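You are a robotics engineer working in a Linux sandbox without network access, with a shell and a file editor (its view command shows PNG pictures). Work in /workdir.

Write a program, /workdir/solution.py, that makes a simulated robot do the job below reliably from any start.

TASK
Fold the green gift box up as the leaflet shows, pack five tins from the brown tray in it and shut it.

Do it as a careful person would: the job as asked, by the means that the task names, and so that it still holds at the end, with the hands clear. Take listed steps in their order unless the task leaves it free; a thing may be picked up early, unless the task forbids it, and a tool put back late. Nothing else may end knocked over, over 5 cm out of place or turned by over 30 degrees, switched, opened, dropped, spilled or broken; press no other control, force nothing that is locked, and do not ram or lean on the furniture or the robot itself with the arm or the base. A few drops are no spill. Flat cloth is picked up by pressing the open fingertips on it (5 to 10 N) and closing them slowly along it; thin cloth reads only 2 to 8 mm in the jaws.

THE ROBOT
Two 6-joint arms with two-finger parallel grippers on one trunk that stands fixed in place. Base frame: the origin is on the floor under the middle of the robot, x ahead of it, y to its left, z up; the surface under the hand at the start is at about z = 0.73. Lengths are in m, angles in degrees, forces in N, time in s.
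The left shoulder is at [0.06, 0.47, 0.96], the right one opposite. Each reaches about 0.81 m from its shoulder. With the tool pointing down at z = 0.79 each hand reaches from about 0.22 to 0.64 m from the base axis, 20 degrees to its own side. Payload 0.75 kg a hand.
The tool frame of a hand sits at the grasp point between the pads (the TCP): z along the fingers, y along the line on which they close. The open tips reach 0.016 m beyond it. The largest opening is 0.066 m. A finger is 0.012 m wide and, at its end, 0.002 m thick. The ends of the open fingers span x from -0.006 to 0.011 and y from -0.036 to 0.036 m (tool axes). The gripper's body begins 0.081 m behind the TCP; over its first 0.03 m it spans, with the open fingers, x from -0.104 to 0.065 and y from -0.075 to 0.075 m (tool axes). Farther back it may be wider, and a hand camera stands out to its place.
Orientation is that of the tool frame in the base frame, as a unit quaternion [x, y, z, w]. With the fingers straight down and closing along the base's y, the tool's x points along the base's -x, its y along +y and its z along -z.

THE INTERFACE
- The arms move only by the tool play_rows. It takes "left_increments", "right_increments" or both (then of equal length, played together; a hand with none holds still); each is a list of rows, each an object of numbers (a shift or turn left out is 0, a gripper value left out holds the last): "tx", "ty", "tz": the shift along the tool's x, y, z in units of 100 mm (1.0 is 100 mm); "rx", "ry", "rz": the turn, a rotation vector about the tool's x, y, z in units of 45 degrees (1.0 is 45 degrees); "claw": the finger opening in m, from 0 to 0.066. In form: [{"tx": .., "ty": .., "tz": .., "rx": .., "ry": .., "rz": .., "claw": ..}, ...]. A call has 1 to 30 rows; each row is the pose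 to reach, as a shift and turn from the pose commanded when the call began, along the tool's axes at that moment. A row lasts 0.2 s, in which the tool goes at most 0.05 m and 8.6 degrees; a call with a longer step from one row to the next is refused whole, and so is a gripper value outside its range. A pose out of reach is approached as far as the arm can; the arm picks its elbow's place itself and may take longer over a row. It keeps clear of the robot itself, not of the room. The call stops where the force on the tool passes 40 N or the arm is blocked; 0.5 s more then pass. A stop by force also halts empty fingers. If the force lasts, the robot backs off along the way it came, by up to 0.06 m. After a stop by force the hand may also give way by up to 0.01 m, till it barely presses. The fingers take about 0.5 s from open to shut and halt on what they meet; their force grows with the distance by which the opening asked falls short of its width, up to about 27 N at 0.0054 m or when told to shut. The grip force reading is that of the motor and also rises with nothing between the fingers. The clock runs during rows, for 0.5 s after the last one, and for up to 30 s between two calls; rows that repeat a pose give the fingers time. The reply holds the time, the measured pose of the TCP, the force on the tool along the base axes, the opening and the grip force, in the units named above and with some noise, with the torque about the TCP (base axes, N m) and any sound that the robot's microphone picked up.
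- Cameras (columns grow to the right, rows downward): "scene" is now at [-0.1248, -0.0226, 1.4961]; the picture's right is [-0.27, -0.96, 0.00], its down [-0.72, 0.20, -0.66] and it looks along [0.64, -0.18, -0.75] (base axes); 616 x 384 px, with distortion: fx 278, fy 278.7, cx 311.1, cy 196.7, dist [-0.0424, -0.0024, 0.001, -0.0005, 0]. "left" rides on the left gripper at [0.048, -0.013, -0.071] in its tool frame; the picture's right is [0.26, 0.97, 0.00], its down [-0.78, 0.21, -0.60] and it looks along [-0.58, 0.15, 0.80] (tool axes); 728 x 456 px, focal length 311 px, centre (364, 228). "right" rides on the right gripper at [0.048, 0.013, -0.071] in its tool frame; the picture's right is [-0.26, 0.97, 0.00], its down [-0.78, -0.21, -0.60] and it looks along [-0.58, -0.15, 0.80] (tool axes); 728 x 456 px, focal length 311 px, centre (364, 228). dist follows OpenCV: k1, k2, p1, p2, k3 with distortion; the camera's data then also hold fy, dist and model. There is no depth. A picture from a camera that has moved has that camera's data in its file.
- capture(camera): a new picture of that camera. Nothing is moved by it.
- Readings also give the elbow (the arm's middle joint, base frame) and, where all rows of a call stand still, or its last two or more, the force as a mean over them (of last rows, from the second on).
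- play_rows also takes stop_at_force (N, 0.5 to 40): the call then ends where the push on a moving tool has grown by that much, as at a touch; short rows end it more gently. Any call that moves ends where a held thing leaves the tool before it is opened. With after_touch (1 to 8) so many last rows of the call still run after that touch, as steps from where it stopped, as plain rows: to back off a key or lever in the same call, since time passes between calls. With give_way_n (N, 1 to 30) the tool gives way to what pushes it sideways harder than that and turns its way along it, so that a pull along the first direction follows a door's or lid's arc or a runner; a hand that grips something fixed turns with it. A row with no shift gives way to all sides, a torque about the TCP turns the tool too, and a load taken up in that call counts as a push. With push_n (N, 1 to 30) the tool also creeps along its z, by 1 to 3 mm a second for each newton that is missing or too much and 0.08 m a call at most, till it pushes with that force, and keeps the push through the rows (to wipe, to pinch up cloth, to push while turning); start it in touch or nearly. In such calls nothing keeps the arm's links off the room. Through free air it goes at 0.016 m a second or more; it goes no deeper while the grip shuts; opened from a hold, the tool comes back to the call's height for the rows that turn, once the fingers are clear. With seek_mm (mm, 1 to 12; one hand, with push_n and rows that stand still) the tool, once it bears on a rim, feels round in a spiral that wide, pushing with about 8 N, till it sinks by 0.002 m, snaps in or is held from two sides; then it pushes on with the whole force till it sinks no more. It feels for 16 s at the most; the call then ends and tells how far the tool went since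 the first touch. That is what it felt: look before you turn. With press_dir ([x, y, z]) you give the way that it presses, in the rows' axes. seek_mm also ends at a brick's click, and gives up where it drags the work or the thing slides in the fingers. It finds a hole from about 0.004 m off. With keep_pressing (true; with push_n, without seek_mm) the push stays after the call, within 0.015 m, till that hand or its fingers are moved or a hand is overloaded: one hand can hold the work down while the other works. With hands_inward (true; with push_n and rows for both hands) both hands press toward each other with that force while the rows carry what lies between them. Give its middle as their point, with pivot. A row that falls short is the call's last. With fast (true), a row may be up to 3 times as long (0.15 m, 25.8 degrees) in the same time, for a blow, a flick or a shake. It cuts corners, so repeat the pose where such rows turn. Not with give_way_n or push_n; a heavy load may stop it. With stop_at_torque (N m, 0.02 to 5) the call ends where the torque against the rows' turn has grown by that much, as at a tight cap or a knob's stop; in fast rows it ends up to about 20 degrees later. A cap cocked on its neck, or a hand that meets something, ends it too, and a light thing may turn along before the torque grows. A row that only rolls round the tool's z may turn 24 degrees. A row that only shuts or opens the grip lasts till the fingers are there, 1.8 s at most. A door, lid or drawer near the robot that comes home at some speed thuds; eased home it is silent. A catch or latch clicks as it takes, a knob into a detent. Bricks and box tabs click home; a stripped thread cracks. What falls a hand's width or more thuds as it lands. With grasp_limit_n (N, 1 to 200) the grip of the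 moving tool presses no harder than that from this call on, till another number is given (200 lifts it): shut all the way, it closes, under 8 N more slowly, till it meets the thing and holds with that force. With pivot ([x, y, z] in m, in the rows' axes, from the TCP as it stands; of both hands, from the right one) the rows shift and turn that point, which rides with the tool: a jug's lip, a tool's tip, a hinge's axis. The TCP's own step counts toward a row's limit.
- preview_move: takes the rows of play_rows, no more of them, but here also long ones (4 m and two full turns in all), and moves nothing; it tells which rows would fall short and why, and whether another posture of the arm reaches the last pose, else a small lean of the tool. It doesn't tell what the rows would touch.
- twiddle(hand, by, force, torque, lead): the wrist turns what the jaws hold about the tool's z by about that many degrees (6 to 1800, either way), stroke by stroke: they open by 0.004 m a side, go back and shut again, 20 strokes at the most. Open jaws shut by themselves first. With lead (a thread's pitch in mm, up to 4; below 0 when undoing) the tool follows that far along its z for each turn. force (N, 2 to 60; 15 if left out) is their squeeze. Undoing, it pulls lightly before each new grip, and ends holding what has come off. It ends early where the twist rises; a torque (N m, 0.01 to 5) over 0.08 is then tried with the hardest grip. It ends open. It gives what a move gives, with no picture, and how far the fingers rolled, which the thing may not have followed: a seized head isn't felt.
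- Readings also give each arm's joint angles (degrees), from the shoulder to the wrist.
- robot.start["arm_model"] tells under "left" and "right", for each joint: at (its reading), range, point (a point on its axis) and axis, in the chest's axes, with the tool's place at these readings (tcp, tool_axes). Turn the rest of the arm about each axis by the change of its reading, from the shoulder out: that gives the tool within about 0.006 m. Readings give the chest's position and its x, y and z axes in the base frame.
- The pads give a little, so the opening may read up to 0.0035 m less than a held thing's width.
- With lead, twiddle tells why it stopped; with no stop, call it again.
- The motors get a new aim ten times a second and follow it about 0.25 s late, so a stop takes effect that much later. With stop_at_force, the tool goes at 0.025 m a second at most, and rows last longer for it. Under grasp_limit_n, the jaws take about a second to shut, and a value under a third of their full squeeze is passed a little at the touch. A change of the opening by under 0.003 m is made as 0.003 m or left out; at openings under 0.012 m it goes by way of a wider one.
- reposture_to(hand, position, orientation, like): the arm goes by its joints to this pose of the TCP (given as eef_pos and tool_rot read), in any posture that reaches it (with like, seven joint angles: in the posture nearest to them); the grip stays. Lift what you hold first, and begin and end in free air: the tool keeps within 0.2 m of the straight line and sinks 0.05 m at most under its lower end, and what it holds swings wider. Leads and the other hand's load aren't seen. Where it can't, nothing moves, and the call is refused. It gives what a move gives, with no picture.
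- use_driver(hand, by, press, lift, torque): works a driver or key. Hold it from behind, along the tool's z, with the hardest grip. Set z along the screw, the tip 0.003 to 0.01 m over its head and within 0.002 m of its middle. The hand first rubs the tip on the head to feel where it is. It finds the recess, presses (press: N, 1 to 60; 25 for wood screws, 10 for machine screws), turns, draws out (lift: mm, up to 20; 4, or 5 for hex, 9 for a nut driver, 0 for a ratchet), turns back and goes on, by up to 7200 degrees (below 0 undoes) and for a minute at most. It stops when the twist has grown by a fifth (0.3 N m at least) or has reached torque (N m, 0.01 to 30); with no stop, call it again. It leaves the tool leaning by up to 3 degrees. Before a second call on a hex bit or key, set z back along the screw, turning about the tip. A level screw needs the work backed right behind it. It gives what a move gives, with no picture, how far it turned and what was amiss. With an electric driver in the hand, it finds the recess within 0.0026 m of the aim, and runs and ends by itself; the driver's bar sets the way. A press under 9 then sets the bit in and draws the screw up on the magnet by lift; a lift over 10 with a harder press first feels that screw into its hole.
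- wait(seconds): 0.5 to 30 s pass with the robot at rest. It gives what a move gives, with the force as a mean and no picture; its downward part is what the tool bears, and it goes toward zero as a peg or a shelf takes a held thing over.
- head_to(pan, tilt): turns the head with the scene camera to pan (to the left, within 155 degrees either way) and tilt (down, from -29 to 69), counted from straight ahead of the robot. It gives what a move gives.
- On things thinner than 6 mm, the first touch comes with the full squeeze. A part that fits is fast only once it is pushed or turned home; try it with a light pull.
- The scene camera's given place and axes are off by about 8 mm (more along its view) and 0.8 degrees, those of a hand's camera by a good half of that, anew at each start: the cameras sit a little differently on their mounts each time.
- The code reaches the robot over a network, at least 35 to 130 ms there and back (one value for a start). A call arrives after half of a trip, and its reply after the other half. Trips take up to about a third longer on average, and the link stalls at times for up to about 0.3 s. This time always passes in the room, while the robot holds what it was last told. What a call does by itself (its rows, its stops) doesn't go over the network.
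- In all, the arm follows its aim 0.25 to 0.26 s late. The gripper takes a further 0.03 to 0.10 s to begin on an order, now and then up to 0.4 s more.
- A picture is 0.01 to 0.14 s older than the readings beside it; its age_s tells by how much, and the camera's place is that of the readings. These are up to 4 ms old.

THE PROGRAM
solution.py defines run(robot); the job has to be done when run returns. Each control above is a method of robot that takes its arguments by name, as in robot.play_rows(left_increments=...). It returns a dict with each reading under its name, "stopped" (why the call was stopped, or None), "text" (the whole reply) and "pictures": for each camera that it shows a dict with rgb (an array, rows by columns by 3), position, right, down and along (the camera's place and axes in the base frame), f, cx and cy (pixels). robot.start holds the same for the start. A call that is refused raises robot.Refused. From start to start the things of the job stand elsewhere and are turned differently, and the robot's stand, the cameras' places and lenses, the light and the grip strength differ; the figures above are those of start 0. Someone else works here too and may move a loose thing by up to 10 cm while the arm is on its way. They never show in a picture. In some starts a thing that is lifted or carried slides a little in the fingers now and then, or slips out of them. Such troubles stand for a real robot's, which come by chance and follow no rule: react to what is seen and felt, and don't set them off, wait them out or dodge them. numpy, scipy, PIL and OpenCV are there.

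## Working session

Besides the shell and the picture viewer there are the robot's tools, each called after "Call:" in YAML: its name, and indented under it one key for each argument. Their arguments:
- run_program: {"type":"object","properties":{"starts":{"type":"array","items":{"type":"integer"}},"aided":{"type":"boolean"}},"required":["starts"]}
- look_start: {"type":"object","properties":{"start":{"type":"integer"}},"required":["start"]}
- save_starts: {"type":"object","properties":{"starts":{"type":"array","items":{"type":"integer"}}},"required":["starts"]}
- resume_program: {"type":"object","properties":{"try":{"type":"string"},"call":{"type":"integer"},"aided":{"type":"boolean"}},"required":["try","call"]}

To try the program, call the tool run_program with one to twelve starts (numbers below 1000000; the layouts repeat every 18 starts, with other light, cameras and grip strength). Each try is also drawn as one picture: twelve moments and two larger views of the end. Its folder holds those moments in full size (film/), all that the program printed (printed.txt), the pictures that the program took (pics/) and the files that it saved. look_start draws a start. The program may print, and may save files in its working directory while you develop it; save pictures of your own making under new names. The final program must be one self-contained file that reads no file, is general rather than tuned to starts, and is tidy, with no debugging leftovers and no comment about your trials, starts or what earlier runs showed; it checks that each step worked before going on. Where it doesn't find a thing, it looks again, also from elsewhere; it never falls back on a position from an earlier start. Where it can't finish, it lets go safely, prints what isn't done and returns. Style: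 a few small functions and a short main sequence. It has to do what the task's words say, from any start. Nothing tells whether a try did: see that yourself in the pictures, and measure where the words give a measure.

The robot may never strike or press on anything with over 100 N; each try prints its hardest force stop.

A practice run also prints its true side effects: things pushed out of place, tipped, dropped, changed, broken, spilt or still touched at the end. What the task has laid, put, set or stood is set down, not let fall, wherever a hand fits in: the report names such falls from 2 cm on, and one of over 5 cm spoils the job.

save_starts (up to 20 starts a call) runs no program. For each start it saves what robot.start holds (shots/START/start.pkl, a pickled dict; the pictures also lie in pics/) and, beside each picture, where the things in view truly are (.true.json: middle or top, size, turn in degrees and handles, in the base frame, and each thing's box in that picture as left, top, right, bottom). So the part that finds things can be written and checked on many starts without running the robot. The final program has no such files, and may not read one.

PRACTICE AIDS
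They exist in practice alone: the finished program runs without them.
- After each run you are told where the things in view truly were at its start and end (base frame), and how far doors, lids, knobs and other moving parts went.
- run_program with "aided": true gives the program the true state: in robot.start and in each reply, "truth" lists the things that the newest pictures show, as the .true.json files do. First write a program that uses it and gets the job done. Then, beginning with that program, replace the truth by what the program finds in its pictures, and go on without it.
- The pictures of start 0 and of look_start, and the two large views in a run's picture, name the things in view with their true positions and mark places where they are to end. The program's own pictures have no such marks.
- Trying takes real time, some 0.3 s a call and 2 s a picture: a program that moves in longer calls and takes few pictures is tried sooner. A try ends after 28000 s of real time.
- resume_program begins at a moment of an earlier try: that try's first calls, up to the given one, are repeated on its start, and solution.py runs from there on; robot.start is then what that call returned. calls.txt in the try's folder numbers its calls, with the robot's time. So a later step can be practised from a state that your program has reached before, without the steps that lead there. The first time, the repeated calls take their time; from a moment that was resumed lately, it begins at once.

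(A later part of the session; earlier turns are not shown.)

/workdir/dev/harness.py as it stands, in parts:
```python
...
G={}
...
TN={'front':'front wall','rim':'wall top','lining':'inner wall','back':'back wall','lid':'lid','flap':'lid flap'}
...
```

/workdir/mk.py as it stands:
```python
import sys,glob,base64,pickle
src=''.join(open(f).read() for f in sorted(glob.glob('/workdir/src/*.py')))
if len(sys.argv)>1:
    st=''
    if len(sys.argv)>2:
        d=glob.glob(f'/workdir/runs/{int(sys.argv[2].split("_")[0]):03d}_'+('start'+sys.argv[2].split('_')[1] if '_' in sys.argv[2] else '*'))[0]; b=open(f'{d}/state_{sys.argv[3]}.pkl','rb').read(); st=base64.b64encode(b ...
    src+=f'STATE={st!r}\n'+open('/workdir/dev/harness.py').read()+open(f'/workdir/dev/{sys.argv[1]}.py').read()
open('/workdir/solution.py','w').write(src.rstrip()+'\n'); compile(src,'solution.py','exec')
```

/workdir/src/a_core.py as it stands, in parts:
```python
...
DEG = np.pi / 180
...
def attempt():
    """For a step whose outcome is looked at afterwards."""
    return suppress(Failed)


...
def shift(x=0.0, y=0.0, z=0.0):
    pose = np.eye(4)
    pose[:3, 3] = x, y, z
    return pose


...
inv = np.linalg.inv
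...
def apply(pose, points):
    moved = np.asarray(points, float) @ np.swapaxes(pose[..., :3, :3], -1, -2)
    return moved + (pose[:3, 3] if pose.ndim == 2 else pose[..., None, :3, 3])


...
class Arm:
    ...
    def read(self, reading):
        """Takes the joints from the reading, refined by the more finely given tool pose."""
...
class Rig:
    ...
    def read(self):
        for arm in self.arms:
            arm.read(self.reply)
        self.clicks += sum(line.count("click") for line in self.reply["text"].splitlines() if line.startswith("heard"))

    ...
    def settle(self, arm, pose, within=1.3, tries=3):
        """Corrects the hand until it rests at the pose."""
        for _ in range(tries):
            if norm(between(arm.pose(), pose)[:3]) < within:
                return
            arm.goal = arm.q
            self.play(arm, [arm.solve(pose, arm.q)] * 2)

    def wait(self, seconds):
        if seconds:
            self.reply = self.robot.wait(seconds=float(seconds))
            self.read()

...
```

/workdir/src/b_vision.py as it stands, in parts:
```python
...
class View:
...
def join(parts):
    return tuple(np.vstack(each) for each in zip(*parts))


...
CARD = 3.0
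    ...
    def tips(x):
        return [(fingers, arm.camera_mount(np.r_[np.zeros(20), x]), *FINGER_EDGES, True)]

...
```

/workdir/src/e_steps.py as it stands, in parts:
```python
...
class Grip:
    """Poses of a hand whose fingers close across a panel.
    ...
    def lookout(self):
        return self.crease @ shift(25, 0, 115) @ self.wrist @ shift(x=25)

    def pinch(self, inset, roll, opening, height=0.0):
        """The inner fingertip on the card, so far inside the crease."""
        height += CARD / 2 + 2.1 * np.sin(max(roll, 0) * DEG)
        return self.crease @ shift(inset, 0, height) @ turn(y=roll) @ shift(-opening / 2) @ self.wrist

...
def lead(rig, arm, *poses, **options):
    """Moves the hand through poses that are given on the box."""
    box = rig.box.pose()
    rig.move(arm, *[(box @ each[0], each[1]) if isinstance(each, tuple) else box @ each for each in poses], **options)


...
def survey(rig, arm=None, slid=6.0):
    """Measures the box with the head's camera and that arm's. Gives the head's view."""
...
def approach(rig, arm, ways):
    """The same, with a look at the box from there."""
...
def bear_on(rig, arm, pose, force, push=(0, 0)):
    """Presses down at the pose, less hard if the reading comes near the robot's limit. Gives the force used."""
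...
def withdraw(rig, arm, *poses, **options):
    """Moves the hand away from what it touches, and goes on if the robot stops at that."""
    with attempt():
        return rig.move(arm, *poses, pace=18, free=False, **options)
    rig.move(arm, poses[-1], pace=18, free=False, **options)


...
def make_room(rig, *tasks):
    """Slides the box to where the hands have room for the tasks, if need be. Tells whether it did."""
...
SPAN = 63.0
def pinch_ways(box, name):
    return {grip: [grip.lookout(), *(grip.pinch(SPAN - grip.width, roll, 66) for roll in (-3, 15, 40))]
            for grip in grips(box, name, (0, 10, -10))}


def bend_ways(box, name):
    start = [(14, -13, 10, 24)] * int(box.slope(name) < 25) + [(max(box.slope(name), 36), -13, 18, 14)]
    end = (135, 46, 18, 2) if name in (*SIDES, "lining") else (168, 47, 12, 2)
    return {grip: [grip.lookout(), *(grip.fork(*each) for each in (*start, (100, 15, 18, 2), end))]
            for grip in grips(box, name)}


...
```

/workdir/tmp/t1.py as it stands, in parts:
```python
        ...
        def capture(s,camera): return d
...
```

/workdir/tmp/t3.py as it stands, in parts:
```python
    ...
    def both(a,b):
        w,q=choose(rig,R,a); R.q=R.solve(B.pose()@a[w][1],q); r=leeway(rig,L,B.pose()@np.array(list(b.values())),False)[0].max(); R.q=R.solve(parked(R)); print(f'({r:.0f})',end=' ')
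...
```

```bash
cd /workdir && cp -r src old/src8 && cat > dev/x20.py <<'EOF'
def pinch_test(rig, arm, grip, start=-2.1, squeeze=12, rows=3, push=0, force=26, upto=14):
    inset = SPAN - grip.width
    def rolled(roll):
        c, s = inset * np.cos(roll * DEG), inset * np.sin(roll * DEG)
        return grip.pinch(inset, roll, min(arm.width + 2, c + np.sqrt(grip.width**2 - (s + CARD / 2) ** 2)))
    above = grip.pinch(inset, start, 66, 6)
    lead(rig, arm, shift(z=15) @ above, above, claw=66, pace=20)
    rig.settle(arm, rig.box.pose() @ above)
    out=[]
    way=(rig.box.pose()@grip.crease)[:2,0]*push
    with attempt():
        press = bear_on(rig, arm, grip.pinch(inset, start, 66), force)
        lead(rig, arm, *[grip.pinch(inset, start, SPAN - 2)] * 2, claw=46, grasp_limit_n=min(12,squeeze), press=press)
        out.append(f'p{press:.0f} {arm.width:.1f}/{arm.squeeze:.0f}')
        last=start
        for roll in (4,6,8,10,12,14):
            if roll>upto: break
            lead(rig, arm, *map(rolled, np.linspace(last, roll, (rows if last>0 else 6)+1)[1:]), grasp_limit_n=squeeze if last>0 else min(12,squeeze), press=press, push=way*(last>0))
            last=roll
            out.append(f'{roll}:{arm.width:.1f}/{arm.squeeze:.0f}/{arm.force[2]:.0f}')
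            if arm.squeeze < 3: break
    pose = arm.pose()
    withdraw(rig, arm, shift(z=5) @ pose, (shift(z=12) @ pose, 66), (shift(z=20) @ pose, 66))
    withdraw(rig, arm, shift(z=35) @ pose, claw=66, grasp_limit_n=200)
    return ' '.join(out)
def trial(rig,name,**kw):
    arm=rig.left; G['since']=rig.robot.n
    make_room(rig, (arm, pinch_ways(rig.box, name)))
    grip = approach(rig, arm, pinch_ways(rig.box, name))
    out=pinch_test(rig,arm,grip,**kw)
    rig.box.loose={name:(0,15)}
    lead(rig, arm, grip.lookout(), claw=66, pace=25)
    survey(rig, arm)
    now=rig.robot.both.get(TN[name],{}).get('now',np.nan)
    print('TRIAL',name,kw,out,'->',now)
    return now>2
def experiment(rig):
    arm=rig.left
    make_room(rig, (arm, bend_ways(rig.box, 'far wing')),(arm, pinch_ways(rig.box, 'far wing')))
    for kw in (dict(),dict(squeeze=8),dict(rows=1),dict(start=-2.8),dict(start=-3.4),dict(squeeze=16),dict(squeeze=20)):
        if trial(rig,'far wing',**kw): break
EOF
python3 mk.py x20 60_14 front
```

```text
resume 060_start14 528
```

Call:
resume_program:
  try: "060_start14"
  call: 528
  aided: true

```text
start 14: the program ran to its end; ended at 996 s after 115 calls; force stops 0; side effects: none; picture: runs/061_start14/film.png
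truly, at the start (base frame, m): green gift box middle [0.34, 0.113, 0.731], turned 22.0 degrees; tin middle [0.41, -0.277, 0.749], turned -34.0 degrees; green gift box inside top [0.339, 0.114, 0.733], turned 22.0 degrees; tin middle [0.421, -0.206, 0.749], turned 16.0 degrees; tin middle [0.354, -0.231, 0.749], turned -9.0 degrees; tin middle [0.343, -0.302, 0.749], turned -59.0 degrees; tin middle [0.366, -0.16, 0.749], turned 41.0 degrees; green gift box front wall middle [0.384, 0.005, 0.731], turned to -0.0 degrees (shut 90.0, open 0.0); green gift box wall top middle [0.395, -0.022, 0.731], turned to -0.0 degrees (shut 90.0, open 0.0); green gift box inner wall middle [0.405, -0.048, 0.731], turned to 0.0 degrees (shut 90.0, open 0.0); green gift box left front ear middle [0.281, -0.038, 0.731], turned to -0.0 degrees (shut 90.0, open 0.0); green gift box left side middle [0.236, 0.071, 0.731], turned to 0.0 degrees (shut 90.0, open 0.0); green gift box right front ear middle [0.487, 0.046, 0.731], turned to -0.0 degrees (shut 90.0, open 0.0); green gift box right side middle [0.443, 0.155, 0.731], turned to 0.0 degrees (shut 90.0, open 0.0); brown tray middle [0.385, -0.236, 0.737], turned -9.0 degrees; green gift box back wall middle [0.296, 0.221, 0.731], turned to -0.0 degrees (shut 90.0, open 0.0)
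truly, at the end (base frame, m): green gift box middle [0.388, 0.098, 0.732], turned 26.0 degrees; tin middle [0.41, -0.277, 0.749], turned -34.0 degrees; green gift box inside top [0.387, 0.1, 0.733], turned 26.0 degrees; tin middle [0.421, -0.206, 0.749], turned 16.0 degrees; tin middle [0.354, -0.231, 0.749], turned -9.0 degrees; tin middle [0.343, -0.302, 0.749], turned -59.0 degrees; tin middle [0.366, -0.16, 0.749], turned 41.0 degrees; green gift box right lid wing middle [0.376, 0.351, 0.732], turned to 1.6 degrees (shut 90.0, open 0.0); green gift box lid middle [0.287, 0.303, 0.731], turned to 0.0 degrees (shut 90.0, open 0.0); green gift box lid flap middle [0.239, 0.399, 0.732], turned to 0.1 degrees (shut 90.0, open 0.0); green gift box right back ear middle [0.402, 0.208, 0.759], turned to 83.2 degrees (shut 90.0, open 0.0); green gift box back wall middle [0.336, 0.203, 0.732], turned to -0.0 degrees (shut 90.0, open 0.0); green gift box left lid wing middle [0.194, 0.261, 0.732], turned to 0.4 degrees (shut 90.0, open 0.0); green gift box left back ear middle [0.293, 0.153, 0.759], turned to 82.7 degrees (shut 90.0, open 0.0); green gift box right side middle [0.468, 0.138, 0.757], turned to 84.3 degrees (shut 90.0, open 0.0); green gift box left side middle [0.309, 0.059, 0.757], turned to 84.6 degrees (shut 90.0, open 0.0)
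truly, parts that move: green gift box front wall turns from 90 (shut) to 0 (open) degrees: -0 at the start, -0.3 to 90.6 on the way, 52.1 at the end; green gift box wall top turns from 90 (shut) to 0 (open) degrees: -0 at the start, -1.4 to 92.5 on the way, 47.9 at the end; green gift box inner wall turns from 90 (shut) to 0 (open) degrees: 0 at the start, 0 to 126.7 on the way, 65.9 at the end; green gift box left front ear turns from 90 (shut) to 0 (open) degrees: -0 at the start, -2.8 to 139.7 on the way, 83.4 at the end; green gift box left side turns from 90 (shut) to 0 (open) degrees: 0 at the start, 0 to 136.5 on the way, 84.6 at the end; green gift box right front ear turns from 90 (shut) to 0 (open) degrees: -0 at the start, -1.3 to 138.8 on the way, 84.5 at the end; green gift box right side turns from 90 (shut) to 0 (open) degrees: 0 at the start, 0 to 135.2 on the way, 84.3 at the end; green gift box back wall turns from 90 (shut) to 0 (open) degrees: -0 at the start, -1 to 0.9 on the way, -0 at the end
                                                                                                                                                                                                                                                                                                                                                                                                                                                                                                                                                                                                                                                                                                                                                                                                                                                                                                                                                                                                                                                                                                                                                                                                                                                                                                                                                                                                                        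                                                                                                                                                                                                                                                                                                                                                                                                                                                                                                                                                                                                                                                                                                                                                                                                                                                                                                                                                                                                                                                                                                                                                                          .
```

```bash
cd /workdir && grep -v '^\.' runs/061_start14/printed.txt | cut -c1-220
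```

```text
SLIDE [345.  112.6  35. ] -> [382.  116.   22.5]
 531 see [359.  96.  35.] err [ 14.2 -14.8   0.1] mis [3.5] lining=96/66 far front ear=90/84
 538 see [389. 117.  23.] err [ 3.4  2.7 -0.1] mis [5.6] front=90/52 lining=96/66
 541 see [390. 115.  23.] err [3.9 1.1 0.2] mis [0.6] 
 555 see [389. 114.  23.] err [3.9 1.4 0.7] mis [0.6] far side=90/84 far back ear=88/83 far wing=0/1
TRIAL far wing {} p26 63.2/9 4:62.7/9/25 6:47.6/1/27 -> 0.7
 558 see [389. 115.  23.] err [4.3 1.6 0.7] mis [0.7] far side=90/84 far back ear=89/83
 574 see [388. 114.  24.] err [4.2 2.2 0.4] mis [0.7] far side=90/84 far back ear=90/83 far wing=0/0
TRIAL far wing {'squeeze': 8} p26 62.4/6 4:61.4/8/22 6:61.0/7/22 8:58.7/0/21 -> 0.1
 588 see [388. 114.  24.] err [3.4 2.1 0.7] mis [0.7] far side=90/84 far back ear=90/83 far wing=0/0
TRIAL far wing {'rows': 1} p26 64.1/9 4:63.8/9/23 6:57.3/0/23 -> 0.4
 600 see [389. 114.  25.] err [3.9 1.7 1.2] mis [0.6] far side=90/84 far back ear=91/83 far wing=0/0
TRIAL far wing {'start': -2.8} p26 61.5/10 4:61.0/10/22 6:47.4/0/22 -> 0.5
 615 see [389. 113.  26.] err [3.8 2.2 0.8] mis [0.6] far side=90/84 far back ear=91/83 far wing=0/0
TRIAL far wing {'start': -3.4} p22 58.8/7 4:57.3/10/15 6:45.6/0/21 -> 0.3
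 629 see [390. 114.  26.] err [4.6 1.8 0.9] mis [0.6] far side=90/84 far back ear=91/83 far wing=0/1
TRIAL far wing {'squeeze': 16} p26 62.2/10 4:61.9/10/24 6:61.5/15/23 8:61.4/15/23 10:58.0/0/23 -> 0.8
 643 see [388. 112.  28.] err [4.  2.4 1.2] mis [0.7] far side=90/84 far back ear=91/83 far wing=1/2
TRIAL far wing {'squeeze': 20} p26 61.5/10 4:61.0/10/23 6:49.0/9/16 8:48.1/8/16 10:44.9/0/19 -> 1.6
                                                                                                                                                                                                                            
```

```bash
cd /workdir && cat > dev/x20.py <<'EOF'
def pinch_test(rig, arm, grip, start=-2.1, squeeze=12, rate=3.0, push=0, force=26, stops=(0,2,4,6,8,10,12), pause=0):
    inset = SPAN - grip.width
    def rolled(roll):
        c, s = inset * np.cos(roll * DEG), inset * np.sin(roll * DEG)
        return grip.pinch(inset, roll, min(arm.width + 2, c + np.sqrt(grip.width**2 - (s + CARD / 2) ** 2)))
    def state():
        P=inv(rig.box.pose()@grip.crease@shift(z=-1.5))@arm.pose(); tips=apply(P,[(0,arm.width/2,0),(0,-arm.width/2,0)]); tips=tips[np.argsort(tips[:,0])]
        rig.robot.capture(camera='left'); T=rig.robot.truth; a=T.get(TN[grip.name],{}).get('now',np.nan)
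        return f'[z{tips[0,2]:.1f} a{a:.1f} s{tips[0,2]-grip.width*np.sin(a*DEG):.1f} w{arm.width:.1f}/{arm.squeeze:.0f}]'
    above = grip.pinch(inset, start, 66, 6)
    lead(rig, arm, shift(z=15) @ above, above, claw=66, pace=20)
    rig.settle(arm, rig.box.pose() @ above)
    out=[]
    way=(rig.box.pose()@grip.crease)[:2,0]*push
    with attempt():
        press = bear_on(rig, arm, grip.pinch(inset, start, 66), force)
        lead(rig, arm, *[grip.pinch(inset, start, SPAN - 2)] * 2, claw=46, grasp_limit_n=squeeze, press=press)
        out.append(state())
        last=start
        for roll in stops:
            lead(rig, arm, *map(rolled, np.linspace(last, roll, 1+int(np.ceil((roll-last)/rate/0.2)))[1:]), grasp_limit_n=squeeze, press=press, push=way)
            last=roll
            out.append(state())
            if arm.squeeze < 3: break
            if pause: rig.wait(pause); out.append('..'+state())
            if arm.squeeze < 3: break
    pose = arm.pose()
    withdraw(rig, arm, shift(z=5) @ pose, (shift(z=12) @ pose, 66), (shift(z=20) @ pose, 66))
    withdraw(rig, arm, shift(z=35) @ pose, claw=66, grasp_limit_n=200)
    return ' '.join(out)
def trial(rig,name,**kw):
    arm=rig.left; G['since']=rig.robot.n
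    make_room(rig, (arm, pinch_ways(rig.box, name)))
    grip = approach(rig, arm, pinch_ways(rig.box, name))
    out=pinch_test(rig,arm,grip,**kw)
    rig.box.loose={name:(0,15)}
    lead(rig, arm, grip.lookout(), claw=66, pace=25)
    survey(rig, arm)
    now=rig.robot.both.get(TN[name],{}).get('now',np.nan)
    print('TRIAL',name,kw,'\n  ',out,'->',now)
    return now>2
def experiment(rig):
    arm=rig.left
    rig.box.state.update(front=52,rim=48,lining=66); rig.box.locked={}
    make_room(rig, (arm, bend_ways(rig.box, 'far wing')),(arm, pinch_ways(rig.box, 'far wing')))
    for kw in (dict(pause=3),dict(squeeze=8,pause=3),dict(rate=0.7,stops=(0,2,4,6)),dict(rate=10,stops=(6,)),dict(squeeze=16,pause=3,stops=(0,2,4,6))):
        if trial(rig,'far wing',**kw): break
EOF
python3 mk.py x20 60_14 front
```

```text
resume 060_start14 528
```

Call:
resume_program:
  try: "060_start14"
  call: 528
  aided: true

```text
start 14: the program ran to its end; ended at 1027 s after 136 calls; force stops 0; side effects: none; picture: runs/062_start14/film.png
truly, at the start (base frame, m): green gift box middle [0.34, 0.113, 0.731], turned 22.0 degrees; tin middle [0.41, -0.277, 0.749], turned -34.0 degrees; green gift box inside top [0.339, 0.114, 0.733], turned 22.0 degrees; tin middle [0.421, -0.206, 0.749], turned 16.0 degrees; tin middle [0.354, -0.231, 0.749], turned -9.0 degrees; tin middle [0.343, -0.302, 0.749], turned -59.0 degrees; tin middle [0.366, -0.16, 0.749], turned 41.0 degrees; green gift box front wall middle [0.384, 0.005, 0.731], turned to -0.0 degrees (shut 90.0, open 0.0); green gift box wall top middle [0.395, -0.022, 0.731], turned to -0.0 degrees (shut 90.0, open 0.0); green gift box inner wall middle [0.405, -0.048, 0.731], turned to 0.0 degrees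 (shut 90.0, open 0.0); green gift box left front ear middle [0.281, -0.038, 0.731], turned to -0.0 degrees (shut 90.0, open 0.0); green gift box left side middle [0.236, 0.071, 0.731], turned to 0.0 degrees (shut 90.0, open 0.0); green gift box right front ear middle [0.487, 0.046, 0.731], turned to -0.0 degrees (shut 90.0, open 0.0); green gift box right side middle [0.443, 0.155, 0.731], turned to 0.0 degrees (shut 90.0, open 0.0); brown tray middle [0.385, -0.236, 0.737], turned -9.0 degrees; green gift box back wall middle [0.296, 0.221, 0.731], turned to -0.0 degrees (shut 90.0, open 0.0)
truly, at the end (base frame, m): green gift box middle [0.38, 0.094, 0.732], turned 25.0 degrees; tin middle [0.41, -0.277, 0.749], turned -34.0 degrees; green gift box inside top [0.379, 0.096, 0.733], turned 25.0 degrees; tin middle [0.421, -0.206, 0.749], turned 16.0 degrees; tin middle [0.354, -0.231, 0.749], turned -9.0 degrees; tin middle [0.343, -0.302, 0.749], turned -59.0 degrees; tin middle [0.366, -0.16, 0.749], turned 41.0 degrees; green gift box right lid wing middle [0.374, 0.347, 0.732], turned to 0.0 degrees (shut 90.0, open 0.0); green gift box lid middle [0.284, 0.302, 0.731], turned to 0.0 degrees (shut 90.0, open 0.0); green gift box lid flap middle [0.239, 0.399, 0.732], turned to 0.1 degrees (shut 90.0, open 0.0); green gift box right back ear middle [0.397, 0.203, 0.759], turned to 83.2 degrees (shut 90.0, open 0.0); green gift box back wall middle [0.33, 0.2, 0.732], turned to -0.0 degrees (shut 90.0, open 0.0); green gift box left lid wing middle [0.19, 0.262, 0.732], turned to 0.4 degrees (shut 90.0, open 0.0); green gift box left back ear middle [0.285, 0.152, 0.759], turned to 82.7 degrees (shut 90.0, open 0.0); green gift box right side middle [0.46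, 0.132, 0.757], turned to 84.4 degrees (shut 90.0, open 0.0); green gift box left side middle [0.299, 0.057, 0.757], turned to 84.5 degrees (shut 90.0, open 0.0)
truly, parts that move: green gift box front wall turns from 90 (shut) to 0 (open) degrees: -0 at the start, -0 to 54.3 on the way, 52.4 at the end; green gift box wall top turns from 90 (shut) to 0 (open) degrees: -0 at the start, -0 to -0 on the way, -0 at the end; green gift box inner wall turns from 90 (shut) to 0 (open) degrees: 0 at the start, 0 to 65.9 on the way, 65.9 at the end; green gift box left front ear turns from 90 (shut) to 0 (open) degrees: -0 at the start, -0 to -0 on the way, -0 at the end; green gift box left side turns from 90 (shut) to 0 (open) degrees: 0 at the start, 0 to 85.3 on the way, 84.5 at the end; green gift box right front ear turns from 90 (shut) to 0 (open) degrees: -0 at the start, -0 to 84.3 on the way, 83.9 at the end; green gift box right side turns from 90 (shut) to 0 (open) degrees: 0 at the start, 0 to 85.9 on the way, 84.4 at the end; green gift box back wall turns from 90 (shut) to 0 (open) degrees: -0 at the start, -0.1 to 0.1 on the way, -0 at the end
                                                                                                                                                                                                                                                                                                                                                                                                                                                                                                                                                                                                                                                                                                                                                                                                                                                                                                                                                                                                                                                                                                                                                                                                                                                                        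                                                                                                                                                                                                                                                                                                                                                                                                                                                                                                                                                                                                                                                                                                                                                                                                                                                                                                                                                                                                                                                                                                                                                                                                                                                                                                                          .
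```

```bash
cd /workdir && grep -A1 -E '^(TRIAL|EXC)' runs/062_start14/printed.txt | cut -c1-420
```

```text
TRIAL far wing {'pause': 3} 
   [z0.6 a0.7 s0.1 w61.5/10] [z2.6 a3.5 s0.1 w61.5/10] ..[z2.7 a3.6 s0.1 w61.5/10] [z4.4 a6.3 s-0.1 w61.4/10] ..[z4.6 a6.4 s0.0 w61.4/9] [z6.7 a8.1 s0.9 w61.2/10] ..[z7.0 a8.4 s0.9 w61.0/10] [z8.7 a11.2 s0.7 w60.9/9] ..[z8.9 a11.4 s0.8 w60.9/10] [z9.3 a0.1 s9.2 w49.3/0] -> 0.1
--
TRIAL far wing {'squeeze': 8, 'pause': 3} 
   [z0.4 a0.2 s0.3 w62.2/7] [z2.4 a2.6 s0.5 w62.2/7] ..[z2.5 a2.7 s0.5 w62.2/7] [z4.8 a6.0 s0.5 w62.1/7] ..[z5.0 a6.1 s0.6 w62.1/7] [z6.9 a8.6 s0.7 w61.9/7] ..[z7.0 a8.7 s0.7 w61.9/6] [z8.4 a10.5 s0.9 w61.7/5] ..[z8.8 a10.7 s1.1 w61.7/5] [z8.9 a0.1 s8.9 w47.9/0] -> 0.1
--
TRIAL far wing {'rate': 0.7, 'stops': (0, 2, 4, 6)} 
   [z0.5 a0.2 s0.3 w64.8/10] [z2.4 a3.1 s0.1 w64.6/10] [z5.0 a6.2 s0.6 w64.4/10] [z7.1 a9.3 s0.4 w64.1/10] [z9.1 a11.9 s0.6 w63.9/10] -> -0.5
--
TRIAL far wing {'rate': 10, 'stops': (6,)} 
   [z0.7 a0.3 s0.5 w63.6/9] [z9.2 a12.4 s0.3 w63.1/10] -> -0.3
--
TRIAL far wing {'squeeze': 16, 'pause': 3, 'stops': (0, 2, 4, 6)} 
   [z0.5 a0.4 s0.2 w61.9/16] [z2.6 a3.3 s0.2 w61.9/16] ..[z2.9 a3.5 s0.4 w61.7/16] [z4.8 a6.2 s0.4 w61.5/16] ..[z5.0 a6.3 s0.5 w61.5/15] [z6.9 a9.1 s0.4 w61.4/14] ..[z7.1 a9.3 s0.4 w61.2/14] [z9.3 a12.2 s0.6 w61.0/14] ..[z9.4 a12.2 s0.7 w60.9/16] -> 0.0
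```

```bash
cd /workdir && python3 - <<'EOF'
s=open('dev/x20.py').read()
s=s[:s.index('def trial')]
s+='''def trial(rig,name,base,lean=0,yaw=0,look=False,**kw):
    arm=rig.left; G['since']=rig.robot.n
    grip=Grip(rig.box,name,lean,90+yaw,-15)
    lead(rig, arm, grip.pinch(SPAN-grip.width,-2,66,30), claw=66, pace=25)
    out=pinch_test(rig,arm,grip,**kw)
    rig.box.loose={name:(0,5)}
    lead(rig, arm, base.lookout(), claw=66, pace=25)
    survey(rig, arm)
    now=rig.robot.both.get(TN[name],{}).get('now',np.nan)
    print('TRIAL',lean,yaw,{k:v for k,v in kw.items() if k!='stops'},'\\n  ',out,'->',now)
    return now>3
def experiment(rig):
    arm=rig.left; name='far wing'
    rig.box.state.update(front=52,rim=48,lining=66); rig.box.locked={}
    make_room(rig, (arm, bend_ways(rig.box, name)),(arm, pinch_ways(rig.box, name)))
    base = approach(rig, arm, pinch_ways(rig.box, name))
    for kw in (dict(stops=(5,5.5,6,6.4,6.8,7.2,7.6,8,8.5,9,9.5)),dict(rate=20),dict(rate=3),dict(yaw=12),dict(yaw=-12),dict(lean=-25),dict(lean=15),dict(push=-6),dict(push=6),dict(force=14),dict(squeeze=16)):
        kw.setdefault('stops',(9.5,))
        if trial(rig,name,base,**kw): break
'''
open('dev/x20.py','w').write(s)
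EOF
python3 mk.py x20 60_14 front
```

```text
resume 060_start14 528
```

Call:
resume_program:
  try: "060_start14"
  call: 528
  aided: true

```text
start 14: the program ran to its end; ended at 911 s after 47 calls; force stops 0; side effects: none; picture: runs/063_start14/film.png
truly, at the start (base frame, m): green gift box middle [0.34, 0.113, 0.731], turned 22.0 degrees; tin middle [0.41, -0.277, 0.749], turned -34.0 degrees; green gift box inside top [0.339, 0.114, 0.733], turned 22.0 degrees; tin middle [0.421, -0.206, 0.749], turned 16.0 degrees; tin middle [0.354, -0.231, 0.749], turned -9.0 degrees; tin middle [0.343, -0.302, 0.749], turned -59.0 degrees; tin middle [0.366, -0.16, 0.749], turned 41.0 degrees; green gift box front wall middle [0.384, 0.005, 0.731], turned to -0.0 degrees (shut 90.0, open 0.0); green gift box wall top middle [0.395, -0.022, 0.731], turned to -0.0 degrees (shut 90.0, open 0.0); green gift box inner wall middle [0.405, -0.048, 0.731], turned to 0.0 degrees (shut 90.0, open 0.0); green gift box left front ear middle [0.281, -0.038, 0.731], turned to -0.0 degrees (shut 90.0, open 0.0); green gift box left side middle [0.236, 0.071, 0.731], turned to 0.0 degrees (shut 90.0, open 0.0); green gift box right front ear middle [0.487, 0.046, 0.731], turned to -0.0 degrees (shut 90.0, open 0.0); green gift box right side middle [0.443, 0.155, 0.731], turned to 0.0 degrees (shut 90.0, open 0.0); brown tray middle [0.385, -0.236, 0.737], turned -9.0 degrees; green gift box back wall middle [0.296, 0.221, 0.731], turned to -0.0 degrees (shut 90.0, open 0.0)
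truly, at the end (base frame, m): green gift box middle [0.383, 0.097, 0.732], turned 23.0 degrees; tin middle [0.41, -0.277, 0.749], turned -34.0 degrees; green gift box inside top [0.383, 0.098, 0.733], turned 23.0 degrees; tin middle [0.421, -0.206, 0.749], turned 16.0 degrees; tin middle [0.354, -0.231, 0.749], turned -9.0 degrees; tin middle [0.343, -0.302, 0.749], turned -59.0 degrees; tin middle [0.366, -0.16, 0.749], turned 41.0 degrees; green gift box right lid wing middle [0.388, 0.349, 0.733], turned to 4.1 degrees (shut 90.0, open 0.0); green gift box lid middle [0.296, 0.307, 0.731], turned to 0.0 degrees (shut 90.0, open 0.0); green gift box right back ear middle [0.405, 0.205, 0.759], turned to 83.2 degrees (shut 90.0, open 0.0); green gift box lid flap middle [0.255, 0.406, 0.732], turned to 0.1 degrees (shut 90.0, open 0.0); green gift box back wall middle [0.339, 0.205, 0.732], turned to -0.0 degrees (shut 90.0, open 0.0); green gift box left lid wing middle [0.201, 0.272, 0.732], turned to 0.4 degrees (shut 90.0, open 0.0); green gift box left back ear middle [0.292, 0.158, 0.759], turned to 82.7 degrees (shut 90.0, open 0.0); green gift box right side middle [0.465, 0.131, 0.757], turned to 84.6 degrees (shut 90.0, open 0.0); green gift box left side middle [0.301, 0.063, 0.757], turned to 84.7 degrees (shut 90.0, open 0.0)
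truly, parts that move: green gift box front wall turns from 90 (shut) to 0 (open) degrees: -0 at the start, -0 to 54.3 on the way, 52 at the end; green gift box wall top turns from 90 (shut) to 0 (open) degrees: -0 at the start, -0 to -0 on the way, -0 at the end; green gift box inner wall turns from 90 (shut) to 0 (open) degrees: 0 at the start, 0 to 65.9 on the way, 65.9 at the end; green gift box left front ear turns from 90 (shut) to 0 (open) degrees: -0 at the start, -0 to -0 on the way, -0 at the end; green gift box left side turns from 90 (shut) to 0 (open) degrees: 0 at the start, 0 to 85.3 on the way, 84.7 at the end; green gift box right front ear turns from 90 (shut) to 0 (open) degrees: -0 at the start, -0 to 84.4 on the way, 83.8 at the end; green gift box right side turns from 90 (shut) to 0 (open) degrees: 0 at the start, 0 to 86 on the way, 84.6 at the end; green gift box back wall turns from 90 (shut) to 0 (open) degrees: -0 at the start, -0 to 0.1 on the way, -0 at the end
                                                                                                                                                                                                                                                                                                                                                                                                                                                                                                                                                                                                                                                                                                                                                                                                                                                                                                                                                                                                                                                                                                                                                                                                                                                                                                                                                                                                                                                 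                                                                                                                                                                                                                                                                                                                                                                                                                                                                                                                                                                                                                                                                                                                                                                                                                                                                                                                                                                                                                                                                                                                                                 .
```

```bash
cd /workdir && grep -A1 -E '^(TRIAL|EXC)' runs/063_start14/printed.txt | grep -v '^--' | cut -c1-420
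```

```text
TRIAL 0 0 {} 
   [z-0.3 a0.8 s-0.9 w64.3/10] [z7.6 a12.0 s-1.0 w63.8/9] [z7.8 a12.0 s-0.8 w63.8/10] [z8.8 a13.3 s-0.6 w63.6/10] [z9.2 a13.8 s-0.7 w63.6/10] [z9.6 a14.2 s-0.5 w63.6/10] [z9.7 a14.9 s-0.9 w63.4/10] [z10.3 a15.5 s-0.7 w63.4/10] [z10.7 a16.1 s-0.8 w63.2/10] [z11.3 a16.8 s-0.6 w63.2/10] [z11.7 a17.3 s-0.6 w63.2/9] [z12.6 a18.7 s-0.6 w63.1/10] -> 4.1
```

```bash
cd /workdir && ls runs/062_start14/*left*.jpg | head -24 | xargs -n1 basename | tr '\n' ' '; echo; ls runs/063_start14/*left*.jpg | xargs -n1 basename | tr '\n' ' '; cat tmp/m.py
```

```text
v0530_left_s.jpg v0537_left_s.jpg v0540_left_s.jpg v0547_left_.jpg v0549_left_.jpg v0551_left_.jpg v0553_left_.jpg v0555_left_.jpg v0557_left_.jpg v0559_left_.jpg v0561_left_.jpg v0563_left_.jpg v0565_left_.jpg v0569_left_s.jpg v0572_left_s.jpg v0579_left_.jpg v0581_left_.jpg v0583_left_.jpg v0585_left_.jpg v0587_left_.jpg v0589_left_.jpg v0591_left_.jpg v0593_left_.jpg v0595_left_.jpg 
v0530_left_s.jpg v0537_left_s.jpg v0540_left_s.jpg v0548_left_.jpg v0550_left_.jpg v0552_left_.jpg v0554_left_.jpg v0556_left_.jpg v0558_left_.jpg v0560_left_.jpg v0562_left_.jpg v0564_left_.jpg v0566_left_.jpg v0568_left_.jpg v0570_left_.jpg v0574_left_s.jpg import sys,glob,cv2,numpy as np
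# usage: m.py cols scale run:call ...
ims=[]
for a in sys.argv[3:]:
    r,ns=a.split(':')
    for n in ns.split(','):
        fs=sorted(glob.glob(f'/workdir/runs/{r}/v{int(n):04d}_*.jpg')) if n.isdigit() else sorted(glob.glob(f'/workdir/runs/{r}/v*{n.split("#")[0]}*.jpg'))[int(n.split('#')[1]):][:1]
        for f in fs:
            im=cv2.imread(f)
            if im.shape[1]>700: im=np.ascontiguousarray(im[::-1,::-1])
            im=cv2.resize(im,(728,456)); cv2.putText(im,r+' '+f.split('/')[-1][:-4],(5,20),0,0.7,(0,255,255),2); ims.append(im)
c,sc=int(sys.argv[1]),float(sys.argv[2])
ims=[cv2.resize(i,None,fx=sc,fy=sc,interpolation=cv2.INTER_AREA) for i in ims]; ims+=[ims[0]*0]*(-len(ims)%c)
cv2.imwrite('/workdir/tmp/a.jpg',np.vstack([np.hstack(ims[i:i+c]) for i in range(0,len(ims),c)]))
```

```bash
cd /workdir && python3 - <<'EOF'
import cv2,numpy as np
rows=[]
for f in ('062_start14/v0547_left_','062_start14/v0563_left_','063_start14/v0548_left_','063_start14/v0554_left_'):
    im=cv2.imread(f'runs/{f}.jpg'); rows.append(cv2.resize(im[130:300,220:520],None,fx=2.5,fy=2.5,interpolation=cv2.INTER_CUBIC))
cv2.imwrite('tmp/a.jpg',np.vstack([np.hstack(rows[:2]),np.hstack(rows[2:])]))
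EOF
```

```text
(no output)
```

View /workdir/tmp/a.jpg

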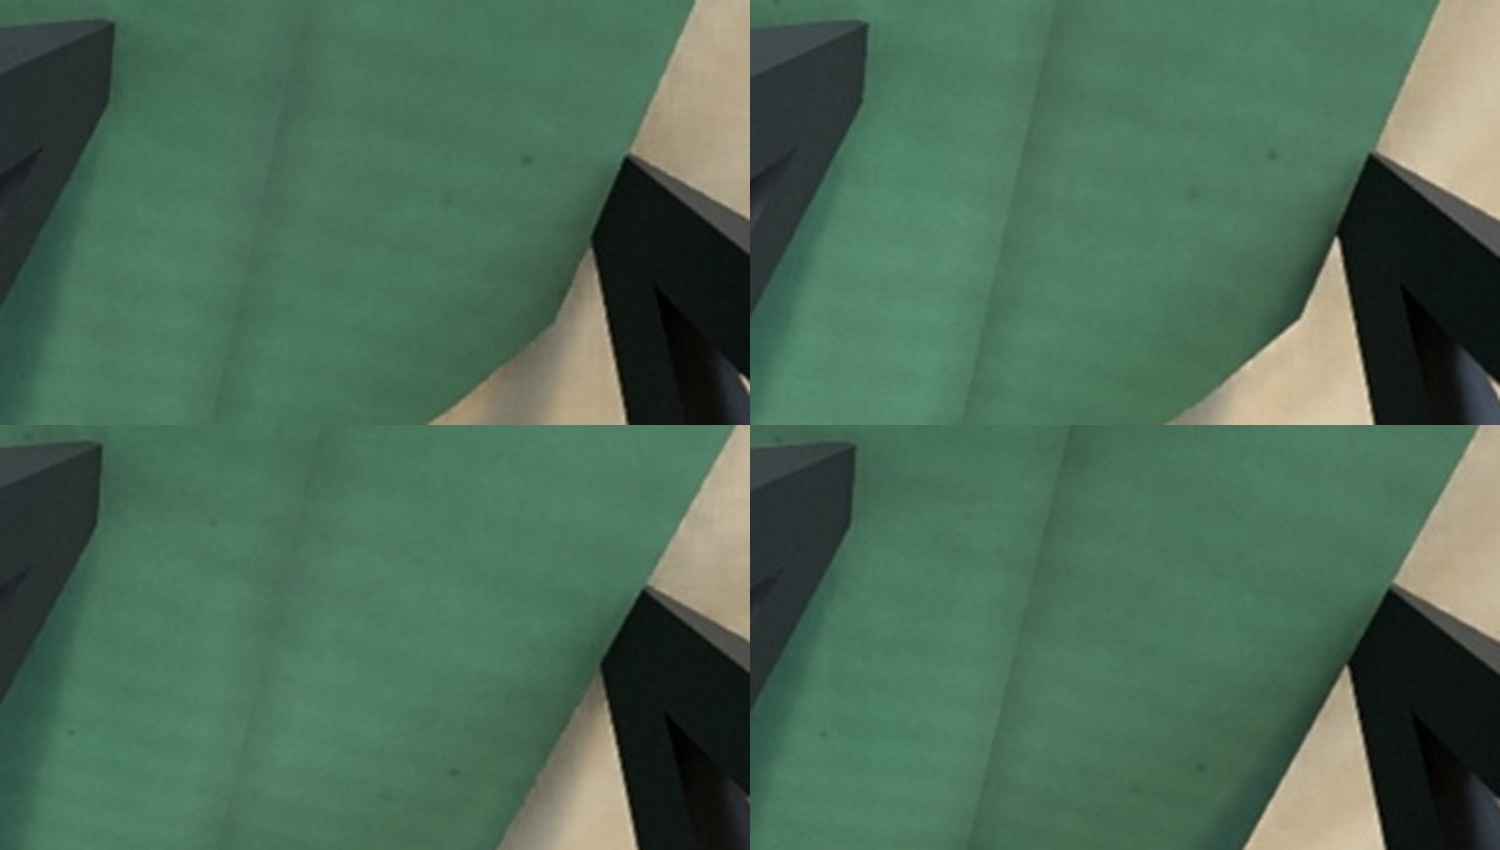

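```bash
cd /workdir && python3 - <<'EOF'
s=open('dev/x20.py').read()
s=s[:s.index('    for kw in (dict(stops=(5')]
s=s.replace("yaw=0,look=False,","yaw=0,at=-15,").replace("90+yaw,-15)","90+yaw,at)").replace("print('TRIAL',lean,yaw,","print('TRIAL',lean,yaw,at,")
s+='''    for kw in (dict(rate=20),dict(rate=6),dict(rate=3),dict(lean=-10,at=15,rate=1.5),dict(lean=-10,at=15,rate=0.7)):
        kw.setdefault('stops',(5,9.5,))
        if trial(rig,name,base,**kw): break
'''
open('dev/x20.py','w').write(s)
EOF
python3 mk.py x20 60_14 front
```

```text
resume 060_start14 528
```

Call:
resume_program:
  try: "060_start14"
  call: 528
  aided: true

```text
start 14: the program ran to its end; ended at 917 s after 50 calls; force stops 0; side effects: none; picture: runs/064_start14/film.png
truly, at the start (base frame, m): green gift box middle [0.34, 0.113, 0.731], turned 22.0 degrees; tin middle [0.41, -0.277, 0.749], turned -34.0 degrees; green gift box inside top [0.339, 0.114, 0.733], turned 22.0 degrees; tin middle [0.421, -0.206, 0.749], turned 16.0 degrees; tin middle [0.354, -0.231, 0.749], turned -9.0 degrees; tin middle [0.343, -0.302, 0.749], turned -59.0 degrees; tin middle [0.366, -0.16, 0.749], turned 41.0 degrees; green gift box front wall middle [0.384, 0.005, 0.731], turned to -0.0 degrees (shut 90.0, open 0.0); green gift box wall top middle [0.395, -0.022, 0.731], turned to -0.0 degrees (shut 90.0, open 0.0); green gift box inner wall middle [0.405, -0.048, 0.731], turned to 0.0 degrees (shut 90.0, open 0.0); green gift box left front ear middle [0.281, -0.038, 0.731], turned to -0.0 degrees (shut 90.0, open 0.0); green gift box left side middle [0.236, 0.071, 0.731], turned to 0.0 degrees (shut 90.0, open 0.0); green gift box right front ear middle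 [0.487, 0.046, 0.731], turned to -0.0 degrees (shut 90.0, open 0.0); green gift box right side middle [0.443, 0.155, 0.731], turned to 0.0 degrees (shut 90.0, open 0.0); brown tray middle [0.385, -0.236, 0.737], turned -9.0 degrees; green gift box back wall middle [0.296, 0.221, 0.731], turned to -0.0 degrees (shut 90.0, open 0.0)
truly, at the end (base frame, m): green gift box middle [0.382, 0.1, 0.732], turned 23.0 degrees; tin middle [0.41, -0.277, 0.749], turned -34.0 degrees; green gift box inside top [0.382, 0.102, 0.733], turned 23.0 degrees; tin middle [0.421, -0.206, 0.749], turned 16.0 degrees; tin middle [0.354, -0.231, 0.749], turned -9.0 degrees; tin middle [0.343, -0.302, 0.749], turned -59.0 degrees; tin middle [0.366, -0.16, 0.749], turned 41.0 degrees; green gift box right lid wing middle [0.386, 0.353, 0.733], turned to 4.2 degrees (shut 90.0, open 0.0); green gift box lid middle [0.294, 0.311, 0.731], turned to 0.0 degrees (shut 90.0, open 0.0); green gift box right back ear middle [0.403, 0.209, 0.759], turned to 83.2 degrees (shut 90.0, open 0.0); green gift box lid flap middle [0.252, 0.409, 0.732], turned to 0.1 degrees (shut 90.0, open 0.0); green gift box back wall middle [0.337, 0.208, 0.732], turned to -0.0 degrees (shut 90.0, open 0.0); green gift box left lid wing middle [0.199, 0.274, 0.732], turned to 0.4 degrees (shut 90.0, open 0.0); green gift box left back ear middle [0.29, 0.161, 0.759], turned to 82.7 degrees (shut 90.0, open 0.0); green gift box right side middle [0.464, 0.135, 0.757], turned to 84.6 degrees (shut 90.0, open 0.0); green gift box left side middle [0.301, 0.066, 0.757], turned to 84.7 degrees (shut 90.0, open 0.0)
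truly, parts that move: green gift box front wall turns from 90 (shut) to 0 (open) degrees: -0 at the start, -0 to 54.3 on the way, 52.2 at the end; green gift box wall top turns from 90 (shut) to 0 (open) degrees: -0 at the start, -0 to -0 on the way, -0 at the end; green gift box inner wall turns from 90 (shut) to 0 (open) degrees: 0 at the start, 0 to 65.9 on the way, 65.9 at the end; green gift box left front ear turns from 90 (shut) to 0 (open) degrees: -0 at the start, -0 to -0 on the way, -0 at the end; green gift box left side turns from 90 (shut) to 0 (open) degrees: 0 at the start, 0 to 85.3 on the way, 84.7 at the end; green gift box right front ear turns from 90 (shut) to 0 (open) degrees: -0 at the start, -0 to 84.4 on the way, 83.9 at the end; green gift box right side turns from 90 (shut) to 0 (open) degrees: 0 at the start, 0 to 86 on the way, 84.6 at the end; green gift box back wall turns from 90 (shut) to 0 (open) degrees: -0 at the start, -0 to -0 on the way, -0 at the end
                                                                                                                                                                                                                                                                                                                                                                                                                                                                                                                                                                                                                                                                                                                                                                                                                                                                                                                                                                                                                                                                                                                                                                                                                                                                                                                                                                                                                                                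                                                                                                                                                                                                                                                                                                                                                                                                                                                                                                                                                                                                                                                                                                                                                                                                                                                                                                                                                                                                                                                                                                                                                  .
```

```bash
cd /workdir && grep -A1 -E '^(TRIAL|EXC)' runs/064_start14/printed.txt | grep -v '^--' | cut -c1-420
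```

```text
TRIAL 0 0 -15 {'rate': 20} 
   [z-0.2 a0.9 s-0.8 w64.8/10] [z7.9 a11.8 s-0.5 w64.3/10] [z12.7 a18.9 s-0.7 w63.8/9] -> 3.0
TRIAL 0 0 -15 {'rate': 6} 
   [z0.2 a3.7 s-2.5 w62.4/10] [z7.8 a14.0 s-2.2 w61.9/9] [z12.5 a20.8 s-2.2 w61.4/10] -> 4.2
```

```bash
cd /workdir && python3 - <<'EOF'
s=open('dev/x20.py').read()
s=s[:s.index('    for kw in (dict(rate=20)')]
s+='''    for kw in (dict(start=-0.6),dict(start=-1.1),dict(lean=-10,at=15),dict(lean=-10,at=15,start=-2.8),dict(lean=-10),dict(start=-1.6),dict(lean=10),dict(at=15),dict(lean=-5),dict(lean=5),dict(yaw=5),dict(yaw=-5)):
        kw.setdefault('stops',(2,5,7.5)); kw.setdefault('rate',8)
        if trial(rig,name,base,**kw): break
'''
open('dev/x20.py','w').write(s)
EOF
python3 mk.py x20 60_14 front
```

```text
resume 060_start14 528
```

Call:
resume_program:
  try: "060_start14"
  call: 528
  aided: true

```text
start 14: the program ran to its end; ended at 1081 s after 237 calls; force stops 0; side effects: none; picture: runs/065_start14/film.png
truly, at the start (base frame, m): green gift box middle [0.34, 0.113, 0.731], turned 22.0 degrees; tin middle [0.41, -0.277, 0.749], turned -34.0 degrees; green gift box inside top [0.339, 0.114, 0.733], turned 22.0 degrees; tin middle [0.421, -0.206, 0.749], turned 16.0 degrees; tin middle [0.354, -0.231, 0.749], turned -9.0 degrees; tin middle [0.343, -0.302, 0.749], turned -59.0 degrees; tin middle [0.366, -0.16, 0.749], turned 41.0 degrees; green gift box front wall middle [0.384, 0.005, 0.731], turned to -0.0 degrees (shut 90.0, open 0.0); green gift box wall top middle [0.395, -0.022, 0.731], turned to -0.0 degrees (shut 90.0, open 0.0); green gift box inner wall middle [0.405, -0.048, 0.731], turned to 0.0 degrees (shut 90.0, open 0.0); green gift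 box left front ear middle [0.281, -0.038, 0.731], turned to -0.0 degrees (shut 90.0, open 0.0); green gift box left side middle [0.236, 0.071, 0.731], turned to 0.0 degrees (shut 90.0, open 0.0); green gift box right front ear middle [0.487, 0.046, 0.731], turned to -0.0 degrees (shut 90.0, open 0.0); green gift box right side middle [0.443, 0.155, 0.731], turned to 0.0 degrees (shut 90.0, open 0.0); brown tray middle [0.385, -0.236, 0.737], turned -9.0 degrees; green gift box back wall middle [0.296, 0.221, 0.731], turned to -0.0 degrees (shut 90.0, open 0.0)
truly, at the end (base frame, m): green gift box middle [0.378, 0.1, 0.732], turned 26.0 degrees; tin middle [0.41, -0.277, 0.749], turned -34.0 degrees; green gift box inside top [0.377, 0.101, 0.733], turned 26.0 degrees; tin middle [0.421, -0.206, 0.749], turned 16.0 degrees; tin middle [0.354, -0.231, 0.749], turned -9.0 degrees; tin middle [0.343, -0.302, 0.749], turned -59.0 degrees; tin middle [0.366, -0.16, 0.749], turned 41.0 degrees; green gift box right lid wing middle [0.368, 0.353, 0.732], turned to 0.2 degrees (shut 90.0, open 0.0); green gift box lid middle [0.278, 0.305, 0.731], turned to 0.0 degrees (shut 90.0, open 0.0); green gift box right back ear middle [0.393, 0.209, 0.759], turned to 83.2 degrees (shut 90.0, open 0.0); green gift box lid flap middle [0.231, 0.401, 0.732], turned to 0.1 degrees (shut 90.0, open 0.0); green gift box back wall middle [0.327, 0.205, 0.732], turned to -0.0 degrees (shut 90.0, open 0.0); green gift box left lid wing middle [0.185, 0.264, 0.732], turned to 0.4 degrees (shut 90.0, open 0.0); green gift box left back ear middle [0.283, 0.156, 0.759], turned to 82.7 degrees (shut 90.0, open 0.0); green gift box right side middle [0.458, 0.139, 0.757], turned to 84.4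 degrees (shut 90.0, open 0.0); green gift box left side middle [0.298, 0.061, 0.757], turned to 84.5 degrees (shut 90.0, open 0.0)
truly, parts that move: green gift box front wall turns from 90 (shut) to 0 (open) degrees: -0 at the start, -0 to 54.3 on the way, 52.2 at the end; green gift box wall top turns from 90 (shut) to 0 (open) degrees: -0 at the start, -0 to -0 on the way, -0 at the end; green gift box inner wall turns from 90 (shut) to 0 (open) degrees: 0 at the start, 0 to 65.9 on the way, 65.9 at the end; green gift box left front ear turns from 90 (shut) to 0 (open) degrees: -0 at the start, -0 to -0 on the way, -0 at the end; green gift box left side turns from 90 (shut) to 0 (open) degrees: 0 at the start, 0 to 85.3 on the way, 84.5 at the end; green gift box right front ear turns from 90 (shut) to 0 (open) degrees: -0 at the start, -0 to 84.4 on the way, 84 at the end; green gift box right side turns from 90 (shut) to 0 (open) degrees: 0 at the start, 0 to 86.2 on the way, 84.4 at the end; green gift box back wall turns from 90 (shut) to 0 (open) degrees: -0 at the start, -0.2 to -0 on the way, -0 at the end
                                                                                                                                                                                                                                                                                                                                                                                                                                                                                                                                                                                                                                                                                                                                                                                                                                                                                                                                                                                                                                                                                                                                                                                                                                                                                                          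                                                                                                                                                                                                                                                                                                                                                                                                                                                                                                                                                                                                                                                                                                                                                                                                                                                                                                                                                                                                                                                                                                                                                                                                                                                                                        .
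```

```bash
cd /workdir && grep -A1 -E '^(TRIAL|EXC)' runs/065_start14/printed.txt | grep -v '^--' | paste - - | cut -c1-420
```

```text
TRIAL 0 0 -15 {'start': -0.6, 'rate': 8} 	   [z1.4 a1.2 s0.5 w64.3/9] [z4.4 a5.0 s0.8 w64.1/10] [z5.5 a0.8 s5.0 w46.2/0] -> 0.8
TRIAL 0 0 -15 {'start': -1.1, 'rate': 8} 	   [z1.0 a1.2 s0.2 w64.8/10] [z4.3 a5.9 s0.1 w64.6/10] [z8.0 a10.5 s0.5 w64.3/10] [z8.2 a0.1 s8.2 w48.3/1] -> 0.1
TRIAL -10 0 15 {'rate': 8} 	   [z0.6 a0.4 s0.3 w62.7/9] [z4.9 a6.2 s0.4 w62.6/10] [z8.3 a10.8 s0.5 w62.1/10] [z10.7 a13.9 s0.8 w61.9/10] -> -0.4
TRIAL -10 0 15 {'start': -2.8, 'rate': 8} 	   [z0.4 a0.0 s0.4 w62.2/10] [z5.2 a6.6 s0.4 w61.9/10] [z8.3 a10.9 s0.5 w61.5/9] [z11.1 a14.4 s0.8 w61.4/10] -> 0.0
TRIAL -10 0 -15 {'rate': 8} 	   [z0.2 a0.2 s0.1 w62.7/10] [z5.0 a6.4 s0.4 w62.6/10] [z8.1 a10.9 s0.3 w62.2/10] [z10.8 a13.5 s1.2 w62.1/9] -> 0.0
TRIAL 0 0 -15 {'start': -1.6, 'rate': 8} 	   [z0.5 a0.6 s0.0 w63.9/10] [z4.4 a6.1 s0.0 w63.8/10] [z7.6 a10.3 s0.2 w63.4/10] [z8.0 a0.1 s7.9 w48.1/1] -> 0.1
TRIAL 10 0 -15 {'rate': 8} 	   [z0.6 a0.5 s0.2 w64.4/10] [z4.8 a6.1 s0.4 w64.3/10] [z8.5 a11.0 s0.6 w63.9/10] [z11.1 a14.0 s1.1 w63.6/10] -> -0.0
TRIAL 0 0 15 {'rate': 8} 	   [z-0.4 a0.3 s-0.6 w63.8/10] [z4.2 a6.6 s-0.5 w63.6/10] [z7.5 a11.0 s-0.3 w63.2/9] [z8.2 a0.1 s8.1 w50.3/0] -> 0.1
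TRIAL -5 0 -15 {'rate': 8} 	   [z-0.0 a0.6 s-0.5 w63.9/9] [z4.7 a6.7 s-0.1 w63.8/10] [z7.9 a11.2 s-0.1 w63.4/10] [z10.7 a14.3 s0.6 w63.1/9] -> 0.1
TRIAL 5 0 -15 {'rate': 8} 	   [z0.1 a0.5 s-0.3 w63.9/9] [z4.5 a6.5 s-0.2 w63.8/10] [z7.7 a10.9 s-0.1 w63.4/10] [z10.5 a14.4 s0.3 w63.1/10] -> 0.0
TRIAL 0 5 -15 {'rate': 8} 	   [z-0.7 a0.2 s-0.9 w65.3/10] [z4.4 a6.9 s-0.5 w65.1/9] [z5.6 a0.4 s5.3 w46.6/1] -> 0.4
TRIAL 0 -5 -15 {'rate': 8} 	   [z-0.4 a0.4 s-0.7 w64.8/9] [z3.6 a6.2 s-0.8 w64.4/10] [z7.2 a10.8 s-0.5 w64.3/9] [z7.4 a0.2 s7.3 w46.6/2] -> 0.2
```

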